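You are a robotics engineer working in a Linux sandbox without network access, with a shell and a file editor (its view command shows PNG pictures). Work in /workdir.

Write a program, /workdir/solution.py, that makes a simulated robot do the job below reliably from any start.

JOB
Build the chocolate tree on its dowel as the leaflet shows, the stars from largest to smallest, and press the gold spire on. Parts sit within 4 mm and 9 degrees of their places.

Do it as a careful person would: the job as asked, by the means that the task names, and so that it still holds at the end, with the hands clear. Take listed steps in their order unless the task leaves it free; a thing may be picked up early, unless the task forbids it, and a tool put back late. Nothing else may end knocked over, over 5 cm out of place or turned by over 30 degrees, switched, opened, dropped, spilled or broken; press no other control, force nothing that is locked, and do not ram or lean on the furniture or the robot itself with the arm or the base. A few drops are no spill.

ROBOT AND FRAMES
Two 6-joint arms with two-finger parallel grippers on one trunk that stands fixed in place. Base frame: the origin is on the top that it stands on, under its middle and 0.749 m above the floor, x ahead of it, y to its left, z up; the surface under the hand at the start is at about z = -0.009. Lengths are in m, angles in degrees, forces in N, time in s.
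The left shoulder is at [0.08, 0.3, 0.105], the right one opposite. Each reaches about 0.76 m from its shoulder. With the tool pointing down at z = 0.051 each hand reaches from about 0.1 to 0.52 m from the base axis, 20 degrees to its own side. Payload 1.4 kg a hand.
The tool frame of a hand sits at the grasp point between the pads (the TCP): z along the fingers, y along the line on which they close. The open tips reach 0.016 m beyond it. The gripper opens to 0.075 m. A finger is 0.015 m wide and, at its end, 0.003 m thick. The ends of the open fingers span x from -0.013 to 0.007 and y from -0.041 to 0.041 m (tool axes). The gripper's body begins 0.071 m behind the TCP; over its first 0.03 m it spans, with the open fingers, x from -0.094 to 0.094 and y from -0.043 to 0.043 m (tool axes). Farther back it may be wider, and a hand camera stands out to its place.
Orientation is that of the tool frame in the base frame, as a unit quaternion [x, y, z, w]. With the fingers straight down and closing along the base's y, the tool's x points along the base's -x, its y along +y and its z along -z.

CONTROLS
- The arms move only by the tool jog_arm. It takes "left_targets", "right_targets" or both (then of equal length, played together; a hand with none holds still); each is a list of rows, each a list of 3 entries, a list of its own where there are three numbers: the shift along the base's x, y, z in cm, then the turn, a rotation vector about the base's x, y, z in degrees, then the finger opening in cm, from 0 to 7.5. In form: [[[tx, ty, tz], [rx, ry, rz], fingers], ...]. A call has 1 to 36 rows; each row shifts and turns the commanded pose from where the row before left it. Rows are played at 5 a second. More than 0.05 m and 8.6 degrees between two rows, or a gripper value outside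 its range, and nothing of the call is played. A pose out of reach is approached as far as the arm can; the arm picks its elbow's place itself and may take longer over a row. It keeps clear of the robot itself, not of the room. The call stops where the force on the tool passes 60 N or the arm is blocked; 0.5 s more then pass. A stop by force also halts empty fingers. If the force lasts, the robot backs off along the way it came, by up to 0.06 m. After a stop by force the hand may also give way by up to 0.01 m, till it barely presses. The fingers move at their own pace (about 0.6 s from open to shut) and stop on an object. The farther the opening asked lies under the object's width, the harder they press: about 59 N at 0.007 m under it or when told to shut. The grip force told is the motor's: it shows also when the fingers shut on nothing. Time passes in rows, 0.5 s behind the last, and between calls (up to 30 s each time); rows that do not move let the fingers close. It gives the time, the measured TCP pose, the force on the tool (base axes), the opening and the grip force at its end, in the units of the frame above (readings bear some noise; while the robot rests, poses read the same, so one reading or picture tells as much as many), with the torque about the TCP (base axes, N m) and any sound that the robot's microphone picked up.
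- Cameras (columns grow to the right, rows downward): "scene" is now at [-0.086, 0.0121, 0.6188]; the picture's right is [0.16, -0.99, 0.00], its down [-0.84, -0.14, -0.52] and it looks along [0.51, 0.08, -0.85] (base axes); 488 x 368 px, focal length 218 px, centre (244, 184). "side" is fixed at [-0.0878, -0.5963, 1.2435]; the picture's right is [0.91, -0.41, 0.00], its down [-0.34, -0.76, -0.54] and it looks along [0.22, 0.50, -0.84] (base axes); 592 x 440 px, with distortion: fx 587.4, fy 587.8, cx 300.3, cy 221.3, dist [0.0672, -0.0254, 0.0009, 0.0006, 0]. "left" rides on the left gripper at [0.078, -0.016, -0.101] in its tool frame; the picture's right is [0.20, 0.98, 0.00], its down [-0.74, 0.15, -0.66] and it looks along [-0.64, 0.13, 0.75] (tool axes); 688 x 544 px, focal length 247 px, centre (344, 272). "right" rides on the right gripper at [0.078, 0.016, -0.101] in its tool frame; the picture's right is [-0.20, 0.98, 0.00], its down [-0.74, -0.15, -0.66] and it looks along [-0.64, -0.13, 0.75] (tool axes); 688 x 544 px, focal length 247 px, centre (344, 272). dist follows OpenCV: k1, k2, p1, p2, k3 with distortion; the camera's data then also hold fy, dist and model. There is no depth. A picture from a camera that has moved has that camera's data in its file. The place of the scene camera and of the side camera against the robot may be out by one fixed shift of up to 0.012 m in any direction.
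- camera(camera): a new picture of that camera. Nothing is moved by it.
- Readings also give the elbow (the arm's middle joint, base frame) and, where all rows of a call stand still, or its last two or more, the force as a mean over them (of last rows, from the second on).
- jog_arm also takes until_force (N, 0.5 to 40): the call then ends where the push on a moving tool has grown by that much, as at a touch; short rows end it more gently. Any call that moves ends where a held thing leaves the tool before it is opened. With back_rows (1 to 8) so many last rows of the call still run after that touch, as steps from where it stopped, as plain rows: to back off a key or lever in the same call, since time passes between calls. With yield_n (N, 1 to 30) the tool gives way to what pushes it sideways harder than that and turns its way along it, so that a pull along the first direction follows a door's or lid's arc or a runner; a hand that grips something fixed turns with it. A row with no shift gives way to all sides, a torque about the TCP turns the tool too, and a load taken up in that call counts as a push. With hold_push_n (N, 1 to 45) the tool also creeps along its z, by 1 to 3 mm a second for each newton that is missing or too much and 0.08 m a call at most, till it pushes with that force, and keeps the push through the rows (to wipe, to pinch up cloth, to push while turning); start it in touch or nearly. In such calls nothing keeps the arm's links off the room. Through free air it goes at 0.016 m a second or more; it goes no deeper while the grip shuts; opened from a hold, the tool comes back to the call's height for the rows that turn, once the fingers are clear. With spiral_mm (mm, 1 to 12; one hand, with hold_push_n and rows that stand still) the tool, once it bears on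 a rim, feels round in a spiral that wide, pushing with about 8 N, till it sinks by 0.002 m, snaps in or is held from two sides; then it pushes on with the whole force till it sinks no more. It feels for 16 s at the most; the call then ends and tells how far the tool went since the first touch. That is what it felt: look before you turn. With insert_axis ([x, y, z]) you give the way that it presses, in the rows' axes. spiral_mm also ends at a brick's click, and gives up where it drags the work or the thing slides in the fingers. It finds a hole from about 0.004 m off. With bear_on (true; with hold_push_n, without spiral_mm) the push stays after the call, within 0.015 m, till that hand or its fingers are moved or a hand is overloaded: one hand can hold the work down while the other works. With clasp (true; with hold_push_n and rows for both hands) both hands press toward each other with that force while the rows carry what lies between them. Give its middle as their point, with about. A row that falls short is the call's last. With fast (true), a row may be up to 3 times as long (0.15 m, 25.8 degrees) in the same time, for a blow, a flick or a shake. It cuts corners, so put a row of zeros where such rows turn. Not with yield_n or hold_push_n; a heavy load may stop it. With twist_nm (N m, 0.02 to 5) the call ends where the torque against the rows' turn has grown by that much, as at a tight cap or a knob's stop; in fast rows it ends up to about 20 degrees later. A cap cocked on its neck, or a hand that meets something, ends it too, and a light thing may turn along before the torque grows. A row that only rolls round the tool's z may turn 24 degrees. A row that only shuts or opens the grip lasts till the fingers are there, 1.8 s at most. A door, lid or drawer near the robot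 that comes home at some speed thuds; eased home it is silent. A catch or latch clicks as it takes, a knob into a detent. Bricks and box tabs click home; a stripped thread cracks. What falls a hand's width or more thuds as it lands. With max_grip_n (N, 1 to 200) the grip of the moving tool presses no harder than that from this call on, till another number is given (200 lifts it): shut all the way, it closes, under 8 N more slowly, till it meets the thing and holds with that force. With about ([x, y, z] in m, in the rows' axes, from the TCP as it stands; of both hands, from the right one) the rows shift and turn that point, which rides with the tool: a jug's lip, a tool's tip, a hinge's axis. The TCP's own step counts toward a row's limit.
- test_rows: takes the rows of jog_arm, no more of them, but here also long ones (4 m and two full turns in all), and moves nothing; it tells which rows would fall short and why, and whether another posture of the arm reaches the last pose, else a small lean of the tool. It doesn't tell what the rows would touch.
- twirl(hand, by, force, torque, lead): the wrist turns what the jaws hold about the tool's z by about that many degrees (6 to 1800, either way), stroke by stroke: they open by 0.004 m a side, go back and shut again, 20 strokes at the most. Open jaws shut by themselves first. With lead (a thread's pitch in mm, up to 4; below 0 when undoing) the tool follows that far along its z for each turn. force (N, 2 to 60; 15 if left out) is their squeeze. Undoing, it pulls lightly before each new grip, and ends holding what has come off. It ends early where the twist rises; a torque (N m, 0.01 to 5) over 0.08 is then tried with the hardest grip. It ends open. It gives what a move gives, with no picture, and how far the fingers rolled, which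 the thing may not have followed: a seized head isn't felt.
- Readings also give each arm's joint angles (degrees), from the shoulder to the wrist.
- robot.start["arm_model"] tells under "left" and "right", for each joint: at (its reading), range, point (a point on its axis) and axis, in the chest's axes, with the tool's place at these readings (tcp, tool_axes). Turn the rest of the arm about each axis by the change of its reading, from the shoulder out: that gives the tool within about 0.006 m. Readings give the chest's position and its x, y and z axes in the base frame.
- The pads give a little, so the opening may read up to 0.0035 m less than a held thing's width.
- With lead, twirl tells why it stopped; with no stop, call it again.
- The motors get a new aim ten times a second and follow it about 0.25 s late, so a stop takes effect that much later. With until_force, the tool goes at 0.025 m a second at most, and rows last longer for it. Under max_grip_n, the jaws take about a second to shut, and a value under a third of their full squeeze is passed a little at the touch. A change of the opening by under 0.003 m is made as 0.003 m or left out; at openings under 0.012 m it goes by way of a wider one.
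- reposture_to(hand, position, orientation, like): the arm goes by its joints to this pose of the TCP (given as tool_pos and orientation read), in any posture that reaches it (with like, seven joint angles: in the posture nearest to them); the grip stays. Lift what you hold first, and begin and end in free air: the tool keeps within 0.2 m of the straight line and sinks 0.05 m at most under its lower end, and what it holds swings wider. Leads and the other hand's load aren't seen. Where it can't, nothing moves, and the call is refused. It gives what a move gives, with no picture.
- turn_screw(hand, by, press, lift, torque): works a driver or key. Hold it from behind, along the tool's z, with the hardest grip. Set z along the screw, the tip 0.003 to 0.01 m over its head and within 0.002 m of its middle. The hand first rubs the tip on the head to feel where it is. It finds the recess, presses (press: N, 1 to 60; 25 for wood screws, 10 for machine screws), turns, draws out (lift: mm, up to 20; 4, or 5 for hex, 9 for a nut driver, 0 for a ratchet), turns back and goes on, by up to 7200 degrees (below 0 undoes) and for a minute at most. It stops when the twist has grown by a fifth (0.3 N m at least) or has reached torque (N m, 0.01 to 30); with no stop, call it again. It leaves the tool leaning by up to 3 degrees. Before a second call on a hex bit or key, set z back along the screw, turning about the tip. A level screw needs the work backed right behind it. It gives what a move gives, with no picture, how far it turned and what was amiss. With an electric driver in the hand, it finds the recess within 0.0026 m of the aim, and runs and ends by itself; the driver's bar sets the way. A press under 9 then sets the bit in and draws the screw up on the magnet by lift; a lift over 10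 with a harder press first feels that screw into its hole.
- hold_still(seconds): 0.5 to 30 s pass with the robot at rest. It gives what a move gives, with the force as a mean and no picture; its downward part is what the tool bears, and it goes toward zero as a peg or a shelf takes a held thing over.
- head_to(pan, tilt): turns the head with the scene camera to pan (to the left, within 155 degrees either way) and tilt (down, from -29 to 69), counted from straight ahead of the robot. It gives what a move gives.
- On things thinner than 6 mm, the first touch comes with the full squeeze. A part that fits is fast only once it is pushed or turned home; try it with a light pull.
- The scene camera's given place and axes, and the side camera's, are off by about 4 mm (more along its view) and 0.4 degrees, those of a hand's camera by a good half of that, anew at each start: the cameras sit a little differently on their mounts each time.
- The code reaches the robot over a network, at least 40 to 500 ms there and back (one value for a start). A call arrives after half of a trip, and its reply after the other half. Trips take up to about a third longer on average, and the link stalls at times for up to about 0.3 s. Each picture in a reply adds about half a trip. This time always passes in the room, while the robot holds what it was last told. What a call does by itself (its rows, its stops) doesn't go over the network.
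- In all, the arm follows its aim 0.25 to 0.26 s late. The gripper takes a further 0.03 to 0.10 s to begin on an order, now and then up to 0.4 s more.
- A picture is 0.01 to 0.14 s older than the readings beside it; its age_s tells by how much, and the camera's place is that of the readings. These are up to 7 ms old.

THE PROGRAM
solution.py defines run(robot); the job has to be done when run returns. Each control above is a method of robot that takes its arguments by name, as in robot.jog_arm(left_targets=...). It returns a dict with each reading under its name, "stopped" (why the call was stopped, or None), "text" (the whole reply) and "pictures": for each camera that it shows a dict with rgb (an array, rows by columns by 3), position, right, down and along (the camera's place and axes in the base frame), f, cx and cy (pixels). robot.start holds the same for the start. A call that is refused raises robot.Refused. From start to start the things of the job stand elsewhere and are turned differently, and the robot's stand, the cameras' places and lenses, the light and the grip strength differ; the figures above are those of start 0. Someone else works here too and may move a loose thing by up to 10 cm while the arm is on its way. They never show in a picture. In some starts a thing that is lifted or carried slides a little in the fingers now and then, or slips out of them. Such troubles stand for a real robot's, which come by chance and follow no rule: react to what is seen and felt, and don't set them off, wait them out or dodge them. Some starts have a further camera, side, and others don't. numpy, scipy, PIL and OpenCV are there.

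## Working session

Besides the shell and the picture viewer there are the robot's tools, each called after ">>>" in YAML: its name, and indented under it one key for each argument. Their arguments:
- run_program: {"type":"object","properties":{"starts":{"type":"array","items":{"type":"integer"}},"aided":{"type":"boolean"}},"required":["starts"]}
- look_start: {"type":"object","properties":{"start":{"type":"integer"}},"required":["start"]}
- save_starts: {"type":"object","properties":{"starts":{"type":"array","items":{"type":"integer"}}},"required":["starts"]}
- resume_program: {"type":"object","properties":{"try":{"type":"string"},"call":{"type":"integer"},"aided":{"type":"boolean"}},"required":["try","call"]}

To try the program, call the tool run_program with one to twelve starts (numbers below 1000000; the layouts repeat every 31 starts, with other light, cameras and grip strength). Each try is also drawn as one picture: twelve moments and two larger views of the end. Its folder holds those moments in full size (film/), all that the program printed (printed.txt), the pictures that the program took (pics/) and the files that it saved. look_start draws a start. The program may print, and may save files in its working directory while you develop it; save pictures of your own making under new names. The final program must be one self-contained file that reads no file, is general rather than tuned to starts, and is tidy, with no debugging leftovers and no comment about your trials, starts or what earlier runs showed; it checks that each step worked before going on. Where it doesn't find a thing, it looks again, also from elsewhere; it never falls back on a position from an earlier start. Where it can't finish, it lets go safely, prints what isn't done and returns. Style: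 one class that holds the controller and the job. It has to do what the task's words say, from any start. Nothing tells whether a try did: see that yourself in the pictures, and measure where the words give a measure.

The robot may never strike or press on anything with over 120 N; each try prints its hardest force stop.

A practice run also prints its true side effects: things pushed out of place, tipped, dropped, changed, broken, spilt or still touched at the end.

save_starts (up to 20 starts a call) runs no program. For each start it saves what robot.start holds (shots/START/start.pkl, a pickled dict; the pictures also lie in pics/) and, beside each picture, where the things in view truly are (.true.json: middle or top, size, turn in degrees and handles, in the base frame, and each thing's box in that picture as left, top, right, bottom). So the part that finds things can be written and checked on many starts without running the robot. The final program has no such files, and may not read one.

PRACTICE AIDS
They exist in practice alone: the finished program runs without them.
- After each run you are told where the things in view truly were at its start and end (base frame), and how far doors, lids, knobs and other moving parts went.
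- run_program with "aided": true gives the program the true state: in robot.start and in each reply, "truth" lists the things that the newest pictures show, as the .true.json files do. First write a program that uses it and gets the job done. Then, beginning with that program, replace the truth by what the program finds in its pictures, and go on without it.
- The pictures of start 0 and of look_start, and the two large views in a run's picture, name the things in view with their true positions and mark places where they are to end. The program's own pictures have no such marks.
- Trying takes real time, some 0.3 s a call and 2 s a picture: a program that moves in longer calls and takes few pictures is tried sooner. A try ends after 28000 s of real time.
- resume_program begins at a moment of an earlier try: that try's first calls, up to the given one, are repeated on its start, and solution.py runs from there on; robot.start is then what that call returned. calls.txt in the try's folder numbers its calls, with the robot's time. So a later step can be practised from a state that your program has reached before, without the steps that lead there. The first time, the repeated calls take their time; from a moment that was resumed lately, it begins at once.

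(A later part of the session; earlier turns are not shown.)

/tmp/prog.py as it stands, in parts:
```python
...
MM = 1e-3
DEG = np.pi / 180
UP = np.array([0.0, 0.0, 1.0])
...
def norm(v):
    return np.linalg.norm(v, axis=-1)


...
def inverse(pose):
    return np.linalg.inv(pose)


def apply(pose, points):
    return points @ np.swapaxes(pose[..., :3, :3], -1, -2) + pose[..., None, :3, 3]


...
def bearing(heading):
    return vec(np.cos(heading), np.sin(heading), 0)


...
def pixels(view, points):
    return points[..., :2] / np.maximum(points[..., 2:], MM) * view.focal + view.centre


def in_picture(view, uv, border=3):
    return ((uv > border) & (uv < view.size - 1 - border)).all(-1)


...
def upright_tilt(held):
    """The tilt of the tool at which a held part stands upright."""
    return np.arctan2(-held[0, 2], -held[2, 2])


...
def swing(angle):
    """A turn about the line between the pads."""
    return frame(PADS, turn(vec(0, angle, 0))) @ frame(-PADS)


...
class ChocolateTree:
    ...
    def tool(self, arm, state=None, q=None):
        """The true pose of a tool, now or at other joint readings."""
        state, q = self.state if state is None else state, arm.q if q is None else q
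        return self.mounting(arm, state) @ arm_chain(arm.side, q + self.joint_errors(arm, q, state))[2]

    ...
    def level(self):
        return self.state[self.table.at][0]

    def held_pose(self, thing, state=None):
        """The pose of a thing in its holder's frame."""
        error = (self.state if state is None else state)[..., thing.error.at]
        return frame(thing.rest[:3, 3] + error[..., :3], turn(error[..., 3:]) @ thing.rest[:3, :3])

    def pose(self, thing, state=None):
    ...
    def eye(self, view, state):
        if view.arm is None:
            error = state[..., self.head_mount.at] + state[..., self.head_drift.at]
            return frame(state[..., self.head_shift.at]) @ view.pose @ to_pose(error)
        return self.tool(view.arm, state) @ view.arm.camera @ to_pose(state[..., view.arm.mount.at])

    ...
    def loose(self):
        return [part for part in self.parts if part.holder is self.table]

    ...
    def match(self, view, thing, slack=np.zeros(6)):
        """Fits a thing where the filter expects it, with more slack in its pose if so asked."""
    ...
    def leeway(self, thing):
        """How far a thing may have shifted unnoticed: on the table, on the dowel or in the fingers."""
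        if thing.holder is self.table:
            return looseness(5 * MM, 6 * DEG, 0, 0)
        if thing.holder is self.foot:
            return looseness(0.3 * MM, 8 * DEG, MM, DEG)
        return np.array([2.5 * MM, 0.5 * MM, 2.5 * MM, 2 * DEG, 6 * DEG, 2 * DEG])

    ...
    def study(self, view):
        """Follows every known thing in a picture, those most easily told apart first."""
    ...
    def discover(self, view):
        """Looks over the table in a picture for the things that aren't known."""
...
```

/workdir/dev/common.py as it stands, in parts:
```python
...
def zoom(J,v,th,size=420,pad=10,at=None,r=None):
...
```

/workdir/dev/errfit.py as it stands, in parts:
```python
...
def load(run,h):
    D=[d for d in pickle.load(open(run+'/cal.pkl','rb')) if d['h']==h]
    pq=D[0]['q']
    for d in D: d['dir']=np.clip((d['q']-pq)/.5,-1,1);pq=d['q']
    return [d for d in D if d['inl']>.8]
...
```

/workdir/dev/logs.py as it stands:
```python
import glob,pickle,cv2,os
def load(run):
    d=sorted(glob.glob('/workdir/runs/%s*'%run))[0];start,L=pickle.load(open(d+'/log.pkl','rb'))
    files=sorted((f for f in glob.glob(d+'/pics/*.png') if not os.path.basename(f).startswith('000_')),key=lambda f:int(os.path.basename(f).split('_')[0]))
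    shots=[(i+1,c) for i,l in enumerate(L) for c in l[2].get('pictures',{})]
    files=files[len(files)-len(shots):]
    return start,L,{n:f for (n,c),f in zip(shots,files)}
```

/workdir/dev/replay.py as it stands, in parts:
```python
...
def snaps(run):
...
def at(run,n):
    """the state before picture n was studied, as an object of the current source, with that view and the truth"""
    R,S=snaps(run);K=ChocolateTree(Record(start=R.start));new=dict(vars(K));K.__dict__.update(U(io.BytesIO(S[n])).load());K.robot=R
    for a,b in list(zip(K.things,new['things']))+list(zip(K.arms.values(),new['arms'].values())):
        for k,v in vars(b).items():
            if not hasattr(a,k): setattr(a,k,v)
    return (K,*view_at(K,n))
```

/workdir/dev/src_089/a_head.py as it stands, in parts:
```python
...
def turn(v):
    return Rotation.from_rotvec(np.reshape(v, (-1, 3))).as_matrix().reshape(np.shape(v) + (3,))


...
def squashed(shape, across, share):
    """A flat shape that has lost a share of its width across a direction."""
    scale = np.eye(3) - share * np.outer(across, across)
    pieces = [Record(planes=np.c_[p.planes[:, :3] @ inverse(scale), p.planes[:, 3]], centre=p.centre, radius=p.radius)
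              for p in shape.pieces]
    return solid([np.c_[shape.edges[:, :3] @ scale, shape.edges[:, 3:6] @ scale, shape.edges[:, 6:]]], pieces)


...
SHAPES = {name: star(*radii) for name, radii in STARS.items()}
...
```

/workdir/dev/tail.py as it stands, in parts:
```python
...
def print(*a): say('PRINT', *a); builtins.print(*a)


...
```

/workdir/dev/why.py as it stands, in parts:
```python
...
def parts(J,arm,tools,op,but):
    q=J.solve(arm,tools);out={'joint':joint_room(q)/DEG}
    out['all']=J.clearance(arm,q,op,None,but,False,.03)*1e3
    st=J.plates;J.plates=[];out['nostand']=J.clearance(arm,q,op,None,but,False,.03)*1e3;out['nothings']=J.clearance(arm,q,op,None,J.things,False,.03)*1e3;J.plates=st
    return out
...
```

View /workdir/v/a1.png

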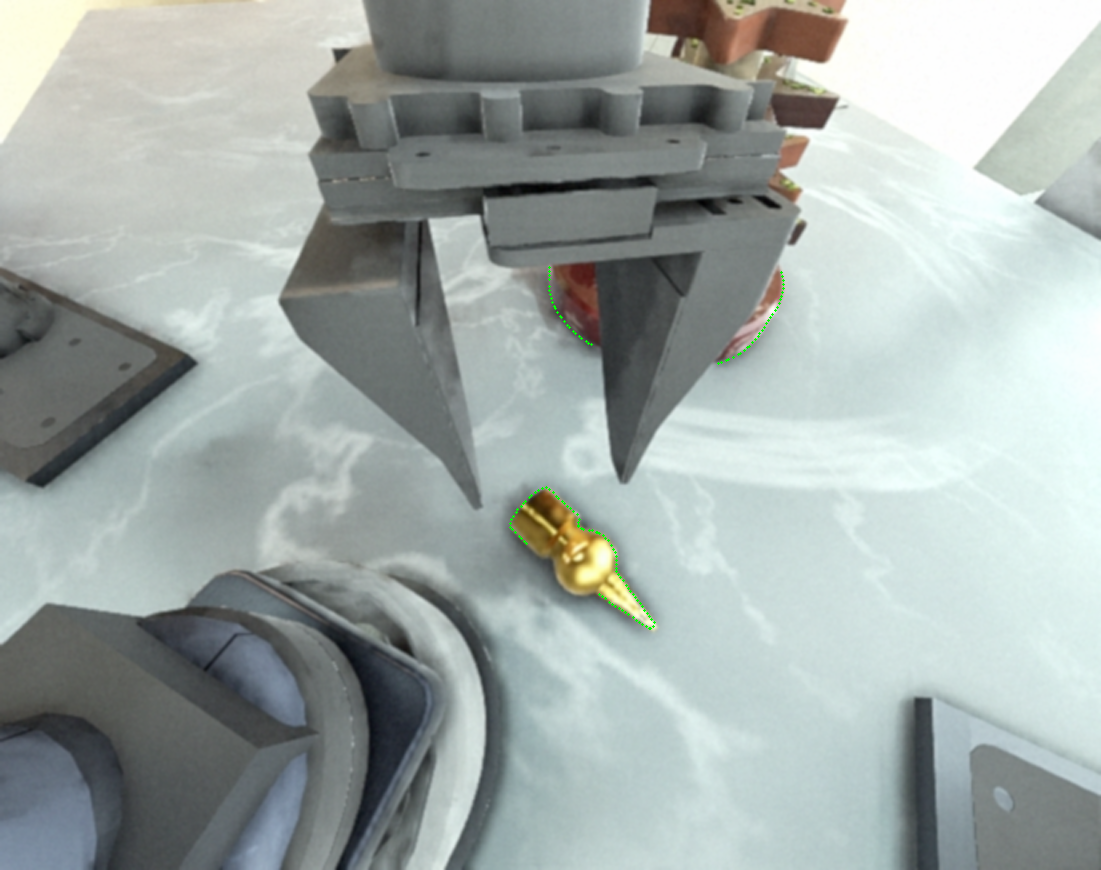

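```bash
cd /workdir/dev; cat > /tmp/v.py <<'EOF'
import sys,re;sys.path.insert(0,'/workdir/dev')
from replay import *
run='094_start301';ims=[]
for n in (148,151,155,160,364,368,393,483):
    K,v,tr=at(run,n);s=K.parts[1];K.study(v);ims.append(zoom(K,v,s,400,40));print(n,K.state[s.error.at]/[MM,MM,MM,DEG,DEG,DEG],s.misses,s.droops,upright_tilt(s.rest)/DEG,K.pose(s)[:3,2:].T)
cv2.imwrite('/workdir/v/a1.png',np.vstack([np.hstack(ims[:4]),np.hstack(ims[4:])]))
L=K.robot.L
for i in list(range(155,172))+list(range(388,397))+list(range(482,497)):
    r=L[i][2];a='right' if i<400 else 'left'
    if L[i][0]=='jog_arm': print(i+1,len(L[i][1].get(a+'_targets',[])),r['clock'],r[a+'_tool_pos'],r[a+'_finger_gap'],r[a+'_contact_force'],r[a+'_joint angles'],r['text'].split('\n')[0][:200] if 'reach' in r['text'] or r['stopped'] else '')
EOF
python /tmp/v.py | head -100
```

```text
148 [ 2.684 -0.142  5.712  0.427  5.739 -0.251] 0 0 34.81006191416273 [[ 0.111 -0.039  0.993]
 [ 0.49  -0.324  0.032]]
151 [ 2.685 -0.149  5.705  0.428  5.739 -0.249] 0 0 34.81006191416273 [[0.013 0.018 1.   ]
 [0.366 0.012 0.221]]
155 [12.721 -0.085  9.23  -1.352 16.21  -1.737] 0 0 34.81006191416273 [[0.155 0.13  0.979]
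 [0.362 0.009 0.212]]
160 [13.725 -0.226  9.994 -0.081 17.29  -0.819] 0 1 34.81006191416273 [[0.156 0.283 0.946]
 [0.297 0.059 0.099]]
364 [ 5.515  2.763 -0.181  0.294  0.366 -0.155] 0 1 -180.0 [[ 0.006 -0.005  1.   ]
 [ 0.197 -0.063 -0.006]]
368 [ 5.49   2.856 -0.121  0.306  0.247 -0.177] 0 1 -180.0 [[ 0.004 -0.005  1.   ]
 [ 0.197 -0.063 -0.006]]
393 [0. 0. 0. 0. 0. 0.] 1 1 50.26605243390751 [[ 0.     0.006  1.   ]
 [ 0.198 -0.064  0.04 ]]
483 [-0. -0. -0. -0. -0. -0.] 3 1 42.01130847396131 [[-0.116  0.048  0.992]
 [ 0.374 -0.137  0.043]]
156 3 191.2 [0.3275, -0.0129, 0.266] 0.0659 [-3.2, -3.5, -5.1] [48.1, 2.2, 0.0, 77.5, 57.3, 94.2, 6.2] 
157 13 194.4 [0.2803, -0.0588, 0.3504] 0.0659 [-0.1, -0.7, -2.8] [48.9, 1.5, 0.0, 54.3, 81.5, 94.5, 6.9] 
159 25 200.6 [0.275, 0.0263, 0.1444] 0.0659 [-0.2, 0.1, 0.1] [55.9, 2.1, 0.0, 103.0, 38.1, 87.3, -3.3] 
161 6 202.9 [0.2518, -0.0079, 0.1254] 0.0659 [2.5, 4.6, 2.0] [55.7, -7.6, 0.0, 117.1, 32.5, 86.8, -4.0] 
162 4 204.3 [0.2453, -0.0302, 0.1256] 0.0659 [0.7, 3.8, 0.0] [54.0, -13.1, 0.0, 121.8, 32.7, 85.7, -4.8] 
163 5 206.0 [0.2293, -0.0562, 0.1149] 0.0659 [1.7, 3.0, 1.5] [53.5, -19.6, 0.0, 128.6, 32.8, 85.5, -5.6] 
164 5 207.6 [0.2183, -0.0791, 0.0979] 0.0659 [0.4, 2.3, 0.2] [52.3, -24.6, 0.0, 135.2, 31.9, 85.1, -6.1] 
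165 4 209.0 [0.2095, -0.0945, 0.0765] 0.0659 [0.4, 3.6, -0.4] [51.4, -28.9, 0.0, 142.6, 28.4, 84.1, -7.3] 
166 5 210.6 [0.2039, -0.1032, 0.0522] 0.0659 [1.1, 2.7, 1.2] [51.1, -31.3, 0.0, 149.8, 22.6, 84.0, -7.4] 
167 4 211.9 [0.2019, -0.1076, 0.0315] 0.0659 [-1.6, 1.1, 1.6] [50.7, -30.6, 0.0, 154.4, 17.4, 83.7, -8.0] clock: 211.9
169 21 217.3 [0.2243, 0.0138, 0.1436] 0.0625 [-0.8, -3.6, -1.6] [58.9, -5.1, 0.0, 110.0, 39.6, 78.1, -17.5] 
170 5 219.2 [0.2253, 0.0167, 0.1456] 0.0359 [0.8, -0.4, 0.5] [58.8, -4.8, 0.0, 109.5, 39.4, 77.6, -18.0] clock: 219.2
172 0 224.4 [0.2253, 0.0165, 0.1454] 0.0 [0.3, 0.2, 1.0] [58.8, -4.8, 0.0, 109.5, 39.4, 77.6, -18.0] 
392 7 678.4 [0.2299, -0.1109, 0.0579] 0.0659 [1.0, -0.4, -3.4] [25.1, -10.3, 0.0, 135.9, 45.4, 40.2, -81.6] 
395 22 684.2 [0.3601, -0.0265, 0.1859] 0.0651 [-5.4, -3.5, -5.7] [35.5, 8.2, 0.0, 87.1, 52.9, 63.4, -41.2] 
396 22 688.9 [0.4059, 0.0586, 0.3044] 0.0389 [-6.0, -5.9, -6.7] [44.3, 24.0, 0.0, 45.8, 58.4, 83.3, -6.2] clock: 688.9
485 12 834.0 [0.3091, -0.1464, 0.1335] 0.0659 [-2.6, 4.7, -3.9] [61.2, 26.1, 0.0, 77.1, 36.2, 92.1, 3.2] 
487 6 836.4 [0.2884, -0.1149, 0.1144] 0.0659 [2.9, -5.2, -0.3] [61.3, 17.3, 0.0, 93.9, 27.7, 90.9, 2.3] 
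488 4 837.8 [0.2738, -0.0921, 0.1161] 0.0659 [1.4, -3.1, -3.3] [61.5, 11.0, 0.0, 101.8, 25.5, 90.9, 2.6] 
489 5 839.4 [0.2585, -0.0681, 0.1055] 0.0659 [2.8, -4.1, -1.2] [61.8, 5.5, 0.0, 110.6, 22.4, 91.0, 2.8] 
490 5 841.0 [0.2459, -0.0517, 0.0914] 0.0659 [1.7, -2.4, 0.7] [62.7, 1.0, 0.0, 119.2, 17.0, 92.3, 3.7] 
491 5 843.0 [0.2351, -0.0325, 0.0655] 0.0655 [-0.3, 2.7, -1.9] [62.8, -1.2, 0.0, 127.0, 12.4, 92.3, 3.8] 
492 5 844.6 [0.2296, -0.0204, 0.0393] 0.0655 [1.7, -4.2, -0.6] [62.6, -1.2, 0.0, 133.5, 6.1, 92.3, 3.8] 
493 4 846.0 [0.2264, -0.0166, 0.0167] 0.0651 [0.3, 0.0, 1.1] [62.8, 0.6, 0.0, 138.1, -0.7, 92.0, 3.8] 
494 1 846.8 [0.2257, -0.0172, 0.0111] 0.0655 [0.5, -0.1, 1.8] [62.9, 1.6, 0.0, 138.5, -1.8, 92.1, 3.8] 
495 2 848.0 [0.2257, -0.018, 0.0116] 0.0751 [1.1, -0.1, 1.3] [63.0, 1.5, 0.0, 138.6, -2.2, 92.2, 3.8] 
496 5 849.6 [0.2265, -0.0187, 0.042] 0.0751 [0.9, 0.5, -2.9] [62.9, -2.5, 0.0, 134.5, 5.8, 92.1, 3.7] 
```

View /workdir/v/a1.png

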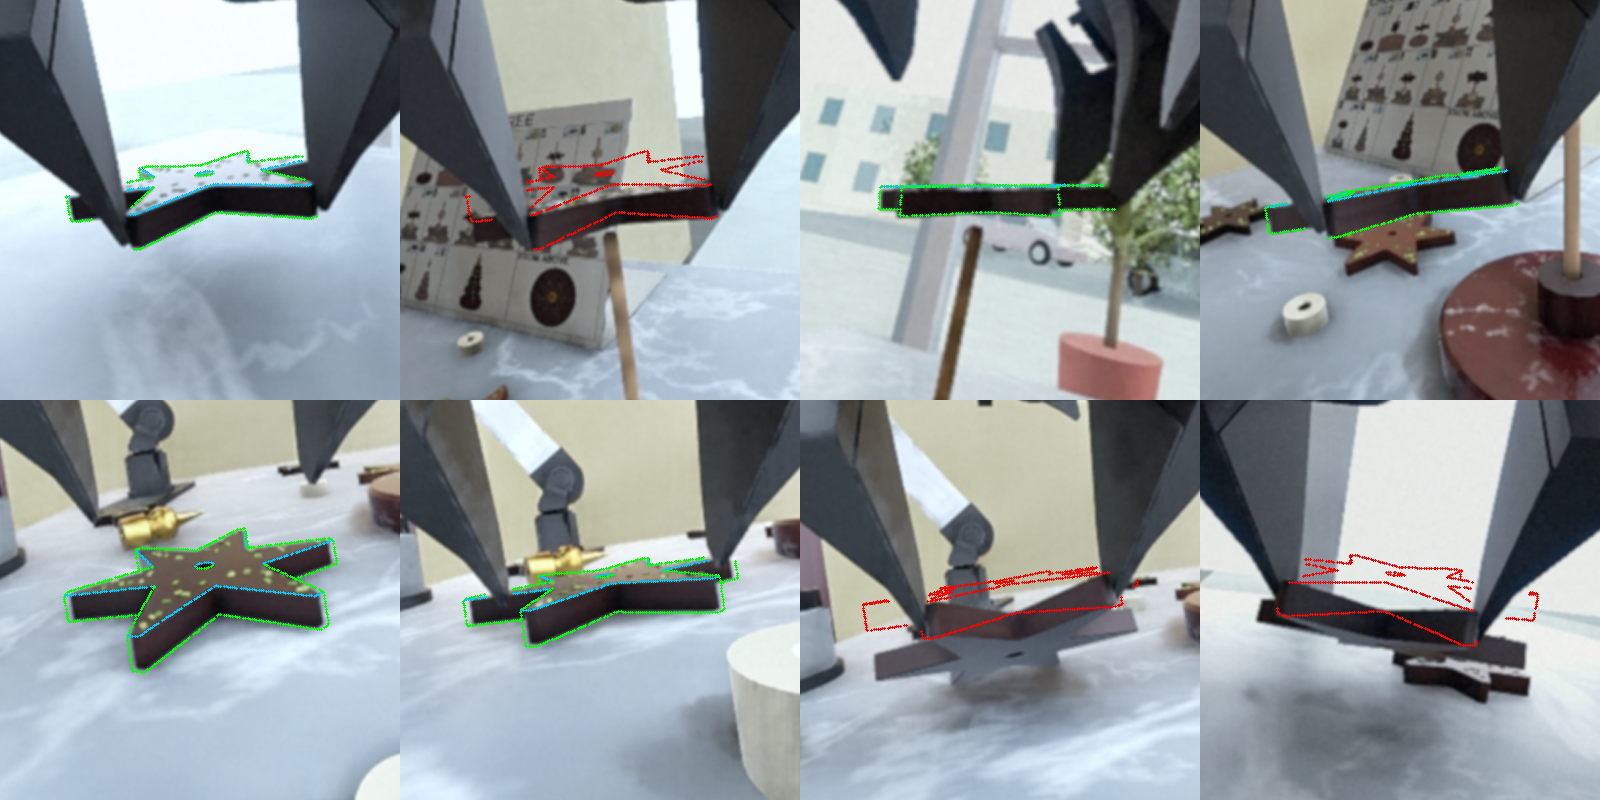

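```bash
cd /workdir/dev; cat > /tmp/v.py <<'EOF'
import sys,re;sys.path.insert(0,'/workdir/dev')
from replay import *
run='094_start301';R,S=snaps(run)
for n in [k for k in S if 170<k<361 or 396<k<450]:
    K,v,tr=at(run,n)
    if v.arm is None: continue
    P=[.2,-.063,0] if n<370 else [.369,-.137,0]
    idf=K.identify
    def f(view,place,*a):
        r=idf(view,place,*a)
        if norm(place-P)<.04: print(n,'far %.2f'%norm(K.eye(v,K.state)[:3,3]-place),'%.2f'%r[0],r[1],'radius %.0f'%(a[0]*1e3))
        return r
    K.identify=f;K.study(v);K.discover(v)
    for t in K.loose():
        if norm(K.pose(t)[:3,3]-P)<.04: print(n,'   there:',t.name,id(t) in v.fits and v.fits[id(t)].quality)
EOF
python /tmp/v.py | head -100; grep -v "survey" ../runs/094_start227/dev.txt | sed -n 22,100p | cut -c1-160
```

```text
176 far 0.29 0.16 star 1 radius 30
182 far 0.29 0.24 star 1 radius 41
185 far 0.44 0.35 star 1 radius 46
190 far 0.30 0.23 star 1 radius 43
198 far 0.27 0.08 star 1 radius 19
204 far 0.29 0.29 star 1 radius 42
236 far 0.31 0.41 star 1 radius 39
244 far 0.39 0.37 star 1 radius 44
249 far 0.38 0.40 star 1 radius 45
252 far 0.32 0.48 star 1 radius 42
260 far 0.32 0.32 star 1 radius 44
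294 far 0.33 0.48 star 1 radius 43
297 far 0.26 0.15 star 1 radius 36
318 far 0.42 0.41 star 1 radius 40
323 far 0.30 0.32 star 1 radius 44
336 far 0.45 0.36 star 1 radius 48
341 far 0.27 0.16 star 1 radius 40
344 far 0.39 0.38 star 1 radius 44
349 far 0.29 0.47 star 1 radius 43
355 far 0.33 0.55 star 1 radius 44
355    there: star 1 0.7315997545596549
413 far 0.32 0.41 star 1 radius 30
413 far 0.34 0.42 star 1 radius 28
418 far 0.33 0.41 star 1 radius 43
421 far 0.31 0.39 star 1 radius 42
426 far 0.29 0.49 star 1 radius 42
429 far 0.35 0.50 star 1 radius 41
432 far 0.27 0.46 star 1 radius 42
435 far 0.28 0.37 star 1 radius 42
445 far 0.41 0.58 star 1 radius 40
445    there: star 1 0.8166385077938464
  look 109 r leave_on_dowel fits 8 known 14 | foot q0.94 n270 | trunk q0.93 n100
PLAN 117 t200 star 1 right h285 a40 cost 0.2  [ 21.6 -61.6]
  look 120 r confirm fits 1 known 14 | star 1 q0.90 n342
  look 124 r confirm fits 1 known 14 | star 1 q0.88 n279
  grasp 129 True 68.5 8.3
  tight 135 67.4 9.1 11.797164090000004
  look 140 r <genexpr> fits 0 known 14 | star 1 MISS | foot MISS
  look 147 r confirm fits 1 known 14 | star 1 q0.90 n313
PRINT Trouble: the star 1 drooped in the fingers.
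PLAN 152 t237 star 1 right h286 a40 cost 0.2  [ 21.6 -62.1]
  look 155 r confirm fits 1 known 14 | star 1 q0.91 n353
  look 159 r confirm fits 1 known 14 | star 1 q0.89 n286
  grasp 170 True 67.4 6.1
  tight 172 66.2 7.4 9.0
  look 177 r <genexpr> fits 0 known 14 | star 1 MISS | foot MISS
  look 181 r slide_on fits 5 known 14 | star 1 MISS | foot q0.87 n16 | off [77.7 63.3 84.5]
  look 189 r slide_on fits 10 known 15 | star 1 q0.79 n224 | foot q0.94 n248 | off [-10.9  -7.8  -1.2]
  look 193 r slide_on fits 10 known 15 | star 1 q0.74 n222 | foot q0.94 n248 | off [-3.  -2.5 -1. ]
  look 198 r slide_on fits 10 known 15 | star 1 q0.77 n222 | foot q0.93 n252 | off [-0.9 -1.4 -1. ]
  look 202 r slide_on fits 10 known 15 | star 1 q0.73 n221 | foot q0.94 n250 | off [-0.7  0.2 -1.1]
  look 206 r slide_on fits 10 known 15 | star 1 q0.75 n226 | foot q0.92 n252 | off [ 0.1  0.6 -1.2]
  look 211 r slide_on fits 8 known 15 | star 1 q0.74 n224 | foot q0.94 n252 | off [ 2.4  1.2 -2. ]
  look 216 r slide_on fits 7 known 15 | star 1 MISS | foot q0.89 n253 | off [ 4.2  2.7 -1.8]
  look 218 r slide_on fits 7 known 15 | star 1 MISS | foot q0.90 n253 | off [ 4.3  3.  -2.1]
  look 223 r slide_on fits 7 known 15 | star 1 MISS | foot q0.91 n251 | off [ 3.4  3.2 -4.3]
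  look 228 r slide_on fits 9 known 15 | star 1 MISS | foot q0.90 n252 | off [ 4.6  4.1 -6.4]
  look 233 r slide_on fits 9 known 15 | star 1 MISS | foot q0.93 n251 | off [ 4.6  3.2 -7.2]
  look 238 r slide_on fits 8 known 15 | star 1 MISS | foot q0.91 n251 | off [ 4.4  3.2 -8.8]
PRINT Trouble: the star 1 didn't go onto the dowel.
   ! 245 stopped in row 4 (right hand): the held thing left the tool; the commanded pose is now the measured one ['heard: thud']
  FORGET 245 star 1
PRINT Trouble: the star 1 slipped out of the fingers.
  look 252 r inspect fits 8 known 15
  look 255 r inspect fits 7 known 15
  look 258 r inspect fits 10 known 15
PLAN 264 t378 ring right h0 a50 cost 0.7  [ 33.5 -33.7]
  look 267 r confirm fits 8 known 15 | ring q0.91 n111
  look 269 r confirm fits 8 known 15 | ring q0.94 n102
  grasp 275 True 27.1 10.4
  look 280 r <genexpr> fits 8 known 15 | ring q0.86 n78 | foot q0.80 n81
  look 283 r set_on fits 6 known 15 | ring q0.96 n76 | foot q0.97 n148 | off [ 1.4  1.6 25.7]
  look 286 r <genexpr> fits 6 known 15 | ring q0.93 n74 | foot q0.97 n148
  look 290 r set_on fits 7 known 15 | ring q0.94 n74 | foot q0.97 n180 | off [0.  0.7 4.1]
  look 291 l set_on fits 4 known 15 | ring q0.69 n57 | foot q0.91 n111 | off [-0.6  0.7  4.8]
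  look 298 r set_on fits 6 known 15 | ring MISS | foot q0.97 n190 | off [ 0.2 -0.1  3.7]
  look 299 l set_on fits 4 known 15 | ring q0.77 n56 | foot q0.90 n113 | off [-0.2 -0.1  3.8]
  look 301 r entered fits 7 known 15 | ring q0.90 n76 | foot q0.95 n201 | off [ 0.1  0.1 -5.5]
  look 302 l entered fits 4 known 15 | ring q0.76 n30 | foot q0.97 n98 | off [-0.4  0.2 -4.4]
  look 312 r leave_on_dowel fits 8 known 15 | foot q0.98 n220 | ring q0.94 n56
PLAN 320 t450 star 2 left h236 a45 cost 0.7  [ 12.1 -11.4]
  look 323 l confirm fits 6 known 15 | star 2 q0.91 n302
  look 326 l confirm fits 6 known 15 | star 2 q0.87 n258
  grasp 331 True 59.6 5.3
  tight 331 59.6 5.3 9.0
  look 336 l <genexpr> fits 6 known 15 | star 2 MISS | foot q0.95 n255
  look 343 l confirm fits 7 known 15 | star 2 q0.86 n278
PRINT Trouble: the star 2 drooped in the fingers.
PLAN 349 t489 star 2 right h116 a35 cost 2.3  [ 12.  -11.7]
  look 353 r confirm fits 6 known 15 | star 2 q0.82 n310
  look 357 r confirm fits 6 known 15 | star 2 q0.82 n262
  grasp 365 True 59.6 6.4
  tight 365 59.6 6.4 9.0
  look 370 r <genexpr> fits 4 known 15 | star 2 MISS | foot q0.86 n78
  look 374 r slide_on fits 5 known 15 | star 2 MISS | foot q0.86 n32 | off [59.8 76.6 78. ]
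  look 382 r slide_on fits 10 known 15 | star 2 q0.77 n203 | foot q0.91 n178 | off [-12.   -7.4  -0.3]
  look 385 r slide_on fits 10 known 15 | star 2 q0.81 n200 | foot q0.89 n174 | off [-2.6 -2.1 -0.9]
  look 387 r slide_on fits 10 known 15 | star 2 q0.82 n203 | foot q0.87 n176 | off [-1.7 -1.7 -1. ]
  look 389 r slide_on fits 10 known 15 | star 2 q0.81 n204 | foot q0.90 n174 | off [-0.1  0.  -1.1]
  look 391 r slide_on fits 10 known 15 | star 2 q0.84 n205 | foot q0.86 n176 | off [ 0.4  0.7 -1.1]
  look 394 r slide_on fits 10 known 15 | star 2 q0.82 n204 | foot q0.89 n173 | off [ 1.6  1.5 -1.2]
  look 399 r slide_on fits 10 known 15 | star 2 q0.79 n205 | foot q0.88 n174 | off [ 3.2  3.4 -3.9]
  look 401 r slide_on fits 10 known 15 | star 2 q0.79 n202 | foot q0.90 n173 | off [ 3.2  3.2 -3.9]
  look 405 r slide_on fits 10 known 15 | star 2 q0.76 n203 | foot q0.86 n172 | off [  2.7   3.  -10.9]
  look 418 r leave_on_dowel fits 9 known 15 | foot q0.86 n221 | star 2 q0.83 n209
PLAN 424 t593 ring right h30 a40 cost 0.2  [ 46.9 -25.2]
  look 427 r confirm fits 4 known 15 | ring q0.85 n108
  look 429 r confirm fits 4 known 15 | ring q0.80 n105
  grasp 434 True 27.4 5.1
  look 439 r <genexpr> fits 4 known 15 | ring q0.79 n79 | foot q0.84 n42
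```

```bash
cd /workdir/dev; cat > /tmp/v.py <<'EOF'
import sys,re;sys.path.insert(0,'/workdir/dev')
from replay import *
run='094_start227';ims=[]
for n in (211,216,218,223,238,399,401,405):
    K,v,tr=at(run,n);s=v.arm.load;m=K.match
    def mm(view,th,slack=np.zeros(6)):
        f=m(view,th,slack)
        if th is s: print('   match',slack.any(),f and np.array((f.quality,f.surprise,f.doubt*1e3,f.outline.shown,len(f.outline.uv))),f and f.step/[MM,MM,MM,DEG,DEG,DEG])
        return f
    print(n);rest=s.rest;q=[]
    for a in range(0,36,5):
        s.rest=swing(a*DEG)@rest;f=K.match(v,s);q.append('%.2f/%.0f'%(f.quality,a+(K.held_pose(s)[:3,:3]@f.step[3:])[1]/DEG))
    s.rest=rest;print(*q)
    K.study(v);ims.append(zoom(K,v,s,400,30))
cv2.imwrite('/workdir/v/a1.png',np.vstack([np.hstack(ims[:4]),np.hstack(ims[4:])]))
EOF
python /tmp/v.py | head -100
```

```text
211
0.74/0 0.74/0 0.74/0 0.73/0 0.67/1 0.41/5 0.31/16 0.19/39
216
0.53/16 0.60/16 0.60/16 0.51/14 0.44/13 0.61/16 0.60/16 0.55/17
218
0.61/16 0.59/16 0.62/16 0.58/16 0.52/12 0.61/16 0.60/16 0.52/17
223
0.41/10 0.50/10 0.57/10 0.52/15 0.50/10 0.52/16 0.53/16 0.52/16
238
0.49/16 0.49/16 0.51/16 0.51/16 0.40/13 0.40/13 0.47/17 0.41/16
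399
0.79/4 0.79/4 0.80/4 0.78/4 0.75/4 0.70/4 0.28/22 0.30/22
401
0.79/-0 0.79/-0 0.80/-0 0.78/0 0.75/0 0.28/18 0.29/19 0.32/19
405
0.46/9 0.46/9 0.50/9 0.56/9 0.59/9 0.58/9 0.54/10 0.25/25
```

View /workdir/v/a1.png

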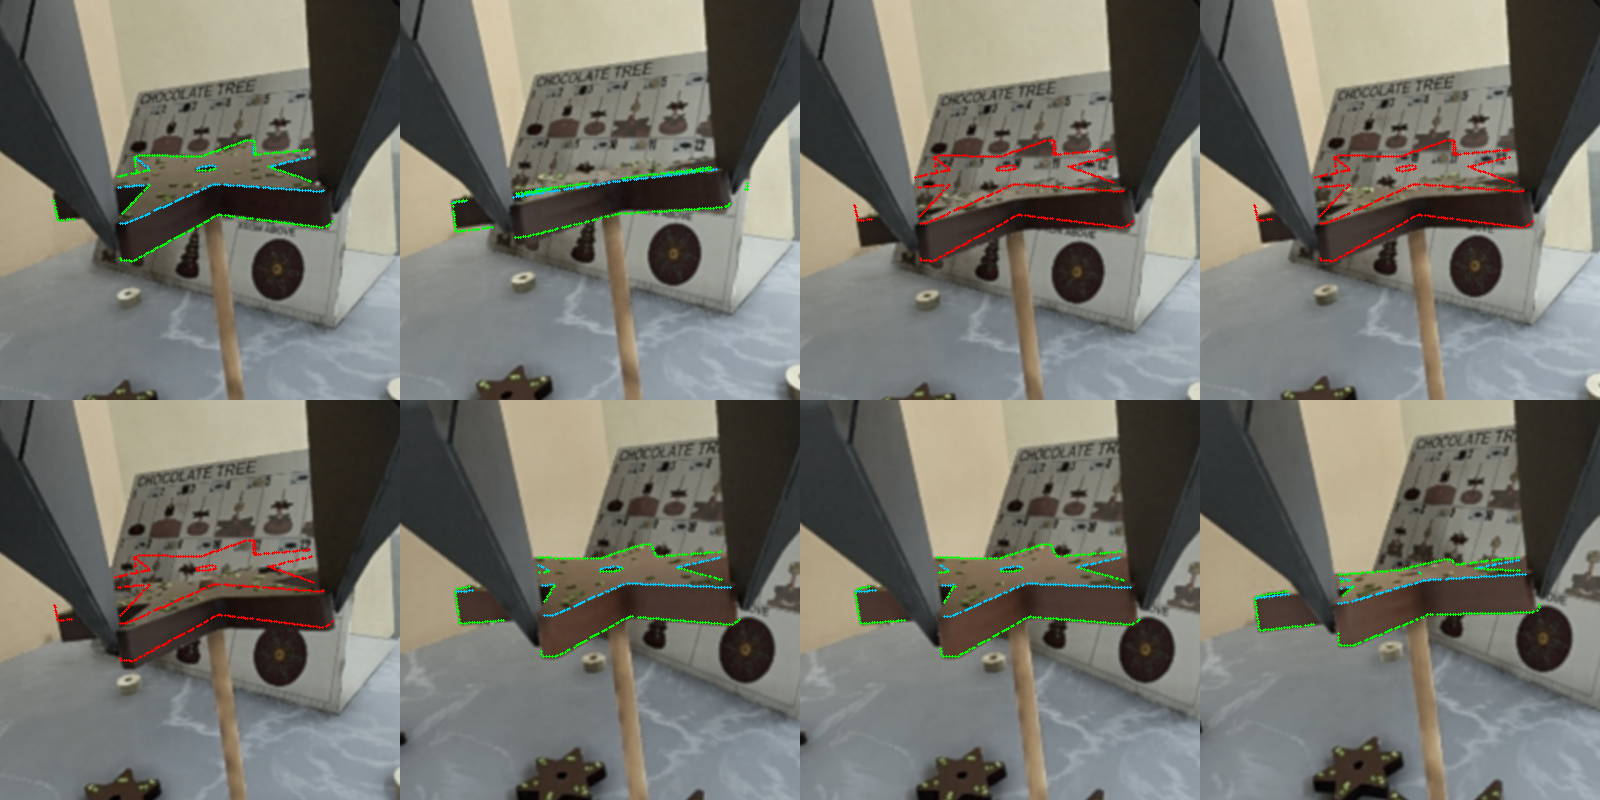

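```bash
cd /workdir/dev; cat > /tmp/v.py <<'EOF'
import sys,re;sys.path.insert(0,'/workdir/dev')
from replay import *
R,S=snaps('094_start301');print([l for l in R.L[166][2]['text'].split('\n') if 'reach' in l])
K,v,tr=at('094_start311',1015);K.study(v)
ims=[]
R,S=snaps('094_start311')
for n in [1015]+[k for k in S if k<70]:
    K,v,tr=at('094_start311',n)
    C=inverse(K.eye(v,K.state));c=apply(C,np.zeros((1,3)))
    if c[0,2]<.05 or not in_picture(v,pixels(v,c))[0] or v.arm is None: continue
    K.study(v);C=inverse(K.eye(v,K.state))
    im=np.clip(v.image[:,:,2::-1],0,255).astype('u1').copy()
    for z in (K.level(),.05):
        P=np.array([(x,y,z) for x,y in((.058,.058),(.058,-.058),(-.058,-.058),(-.058,.058))]);cv2.polylines(im,[pixels(v,apply(C,P)).astype('i4')],True,(0,0,255),1)
        P=.06*bearing(np.arange(36)*10*DEG)+z*UP;cv2.polylines(im,[pixels(v,apply(C,P)).astype('i4')],True,(0,255,0),1)
    ims.append(im[::-1,::-1]);print(n)
ims=(ims*4)[:4]
cv2.imwrite('/workdir/v/a1.png',np.vstack([np.hstack(ims[:2]),np.hstack(ims[2:])]))
EOF
python /tmp/v.py | head -100
```

```text
["right hand out of reach, approached as far as the arm can: row 3 (row 3: the arm would meet the robot's body; short by 0.003 m and 0.0 degrees)"]
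1015
48
51
```

View /workdir/v/a1.png

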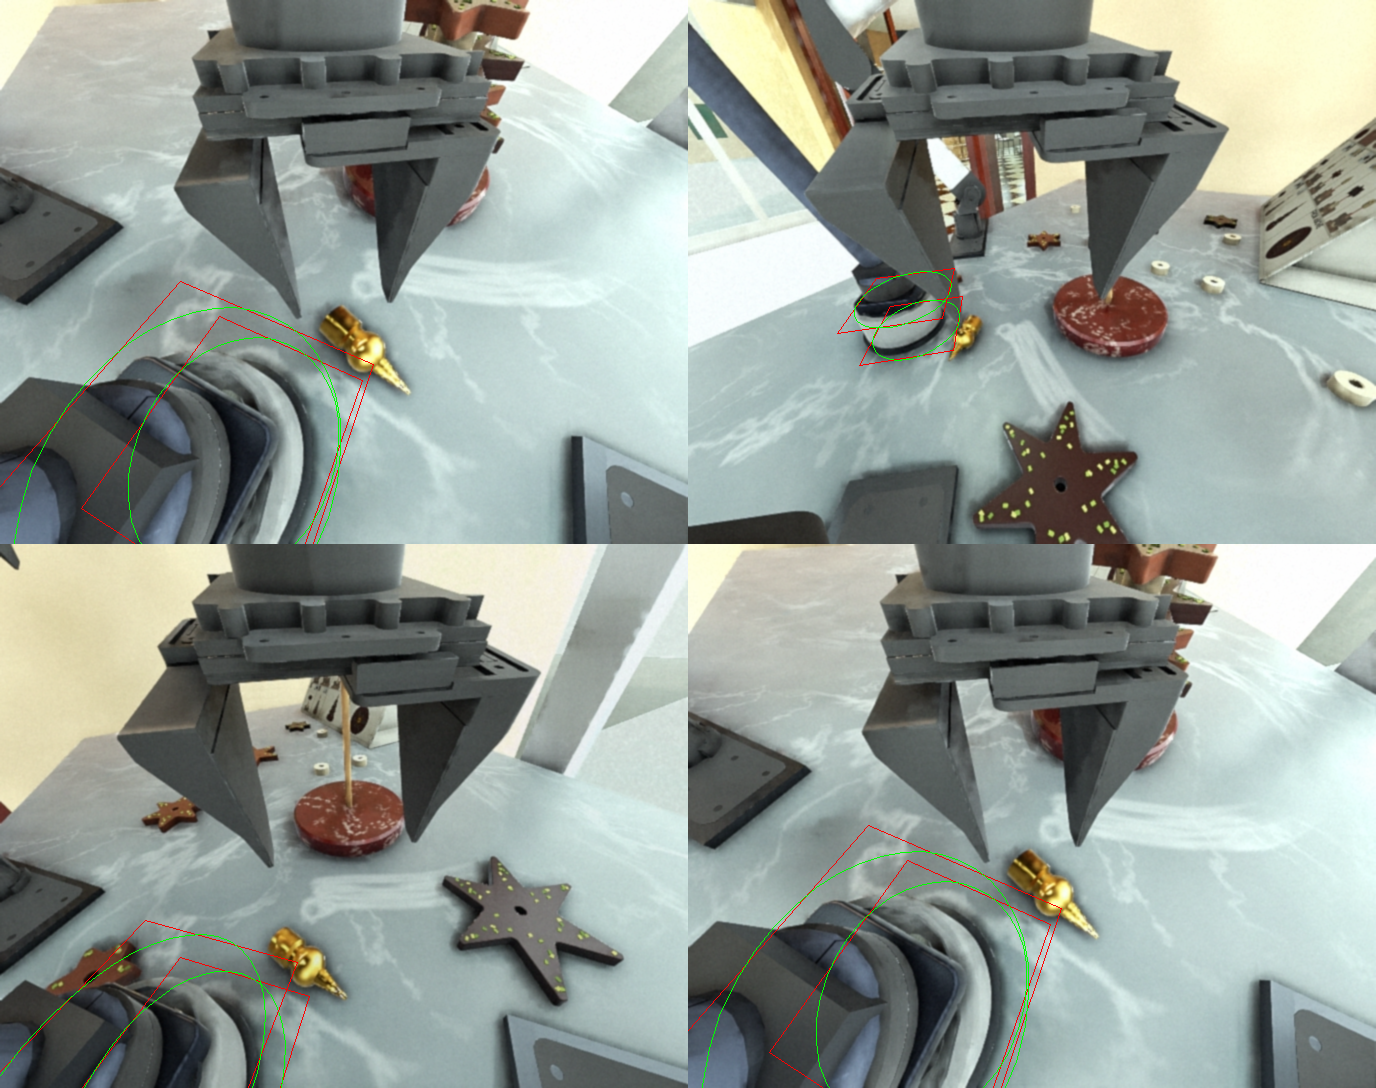

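```bash
cd /workdir/dev; cat > /tmp/v.py <<'EOF'
import pickle,glob,re,collections
C=collections.Counter()
for f in sorted(glob.glob('/workdir/runs/0[6-9]*/log.pkl')):
    try: s,L=pickle.load(open(f,'rb'))
    except Exception: continue
    for n,k,r in L:
        if n=='test_rows' and 'text' in r:
            for m in set(re.findall(r'row \d+: ([^;)]*)',r['text'])): C['T '+re.sub(r'[\d.]+','N',m)[:150]+(' +NCP' if 'no clear posture' in r['text'] else '')]+=1
        if n=='jog_arm' and 'out of reach' in r.get('text',''):
            for m in set(re.findall(r'row \d+: ([^;)]*)',r['text'])): C['J '+re.sub(r'[\d.]+','N',m)[:150]]+=1
        if n=='test_rows' and "robot's body" in r.get('text','') and C['ex']<3: C['ex']+=1;print(f,r['text'][:600])
for k,v in C.most_common(20): print(v,k)
EOF
python /tmp/v.py
```

```text
/workdir/runs/067_start245/log.pkl left hand would fall short: row 4 (row 4: the arm would meet the robot's body; short by 0.012 m and 3.0 degrees; no clear posture reaches the last pose from here; it does with the tool turned by [-3.0, 15.0, 0.0] degrees about the base axes)
/workdir/runs/067_start245/log.pkl left hand would fall short: row 4 (row 4: the arm would meet the robot's body; short by 0.017 m and 5.0 degrees; no clear posture reaches the last pose from here; it does with the tool turned by [-7.0, 29.0, 0.0] degrees about the base axes)
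/workdir/runs/067_start246/log.pkl left hand would fall short: row 4 (row 4: the arm would meet the robot's body; short by 0.012 m and 2.0 degrees; no clear posture reaches the last pose from here; it does with the tool turned by [7.0, 9.0, -10.0] degrees about the base axes)
229 T the arm would meet the robot's body +NCP
10 T the arm would meet the robot's body
10 T the arm would meet the other arm +NCP
3 T the arm would meet the other arm
3 ex
2 J the arm would meet the robot's body
2 J the arm can't take that pose from this posture
```

```bash
cd /workdir/dev; grep -n -A12 "^def squashed\|^def postures" ../src/a_head.py; cat > /tmp/v.py <<'EOF'
import sys,re;sys.path.insert(0,'/workdir/dev')
from replay import *
for run,n in (('094_start301',118),('094_start301',364),('094_start301',368),('094_start301',453),('094_start301',458),('094_start227',155)):
    K,v,tr=at(run,n);s=K.parts[1];K.study(v);S=SHAPES['star 1'];o=[]
    y=K.pose(s)[:3,:3].T@K.tool(v.arm)[:3,1]
    for sh in [S,squashed(squashed(S,bearing(0),.03),bearing(np.pi/2),.03)]+[squashed(S,turn(a*DEG*UP)@y,.03) for a in (0,30,60,90,120,150)]:
        s.shape=sh;o.append(K.match(v,s,K.leeway(s)).quality)
    print(n,np.array(o))
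EOF
python /tmp/v.py | head -100
```

```text
269:def squashed(shape, across, share):
270-    """A flat shape that has lost a share of its width across a direction."""
271-    scale = np.eye(3) - share * np.outer(across, across)
272-    pieces = [Record(planes=np.c_[p.planes[:, :3] @ inverse(scale), p.planes[:, 3]], centre=p.centre, radius=p.radius)
273-              for p in shape.pieces]
274-    return solid([np.c_[shape.edges[:, :3] @ scale, shape.edges[:, 3:6] @ scale, shape.edges[:, 6:]]], pieces)
275-
276-
277-def leaflet(lean=27 * DEG):
278-    """A leaning A3 card with its boldest print; it looks along -y from the middle of its lower edge."""
279-    rise, face = vec(0, np.sin(lean), np.cos(lean)), vec(0, -np.cos(lean), np.sin(lean))
280-    strokes = [[(-210, 297), (210, 297), (210, 0), (-210, 0), (-210, 297)],
281-               [(-20, 14), (2, 80), (24, 14), (-20, 14)], [(-190, 184), (200, 184)], [(-190, 97), (60, 97)],
--
568:def postures(name, fallen):
569-    """How a part may lie over the origin; after a fall, a star may be propped up and others on their side."""
570-    if name not in STARS:
571-        sideways = [lying(name, 0 * UP, yaw, True) for yaw in np.arange(0, 360, 15) * DEG]
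572-        return sideways if name == "spire" else [np.eye(4)] + sideways * fallen
573-    props = [np.eye(4)] + fallen * [frame(0.88 * SHAPES[name].radius * np.sin(tilt) * UP, turn(tilt * bearing(way)))
574-                                    for tilt in np.array([8, 14]) * DEG for way in np.arange(0, 360, 30) * DEG]
575-    return [prop @ frame(axes=turn(yaw * UP)) for prop in props for yaw in np.arange(0, 60, 12) * DEG]
576-
577-
578-def grip_width(name):
579-    """A star is held by two neighbouring tips, so that the hand stays clear of the dowel."""
580-    if name in STARS:
118 [0.893 0.756 0.713 0.763 0.827 0.835 0.814 0.776]
364 [0.663 0.843 0.864 0.8   0.685 0.652 0.716 0.831]
368 [0.76  0.786 0.816 0.809 0.782 0.752 0.776 0.829]
453 [0.831 0.829 0.858 0.856 0.806 0.733 0.68  0.747]
458 [0.737 0.811 0.795 0.835 0.804 0.779 0.737 0.755]
155 [0.83  0.879 0.851 0.855 0.723 0.675 0.769 0.844]
```

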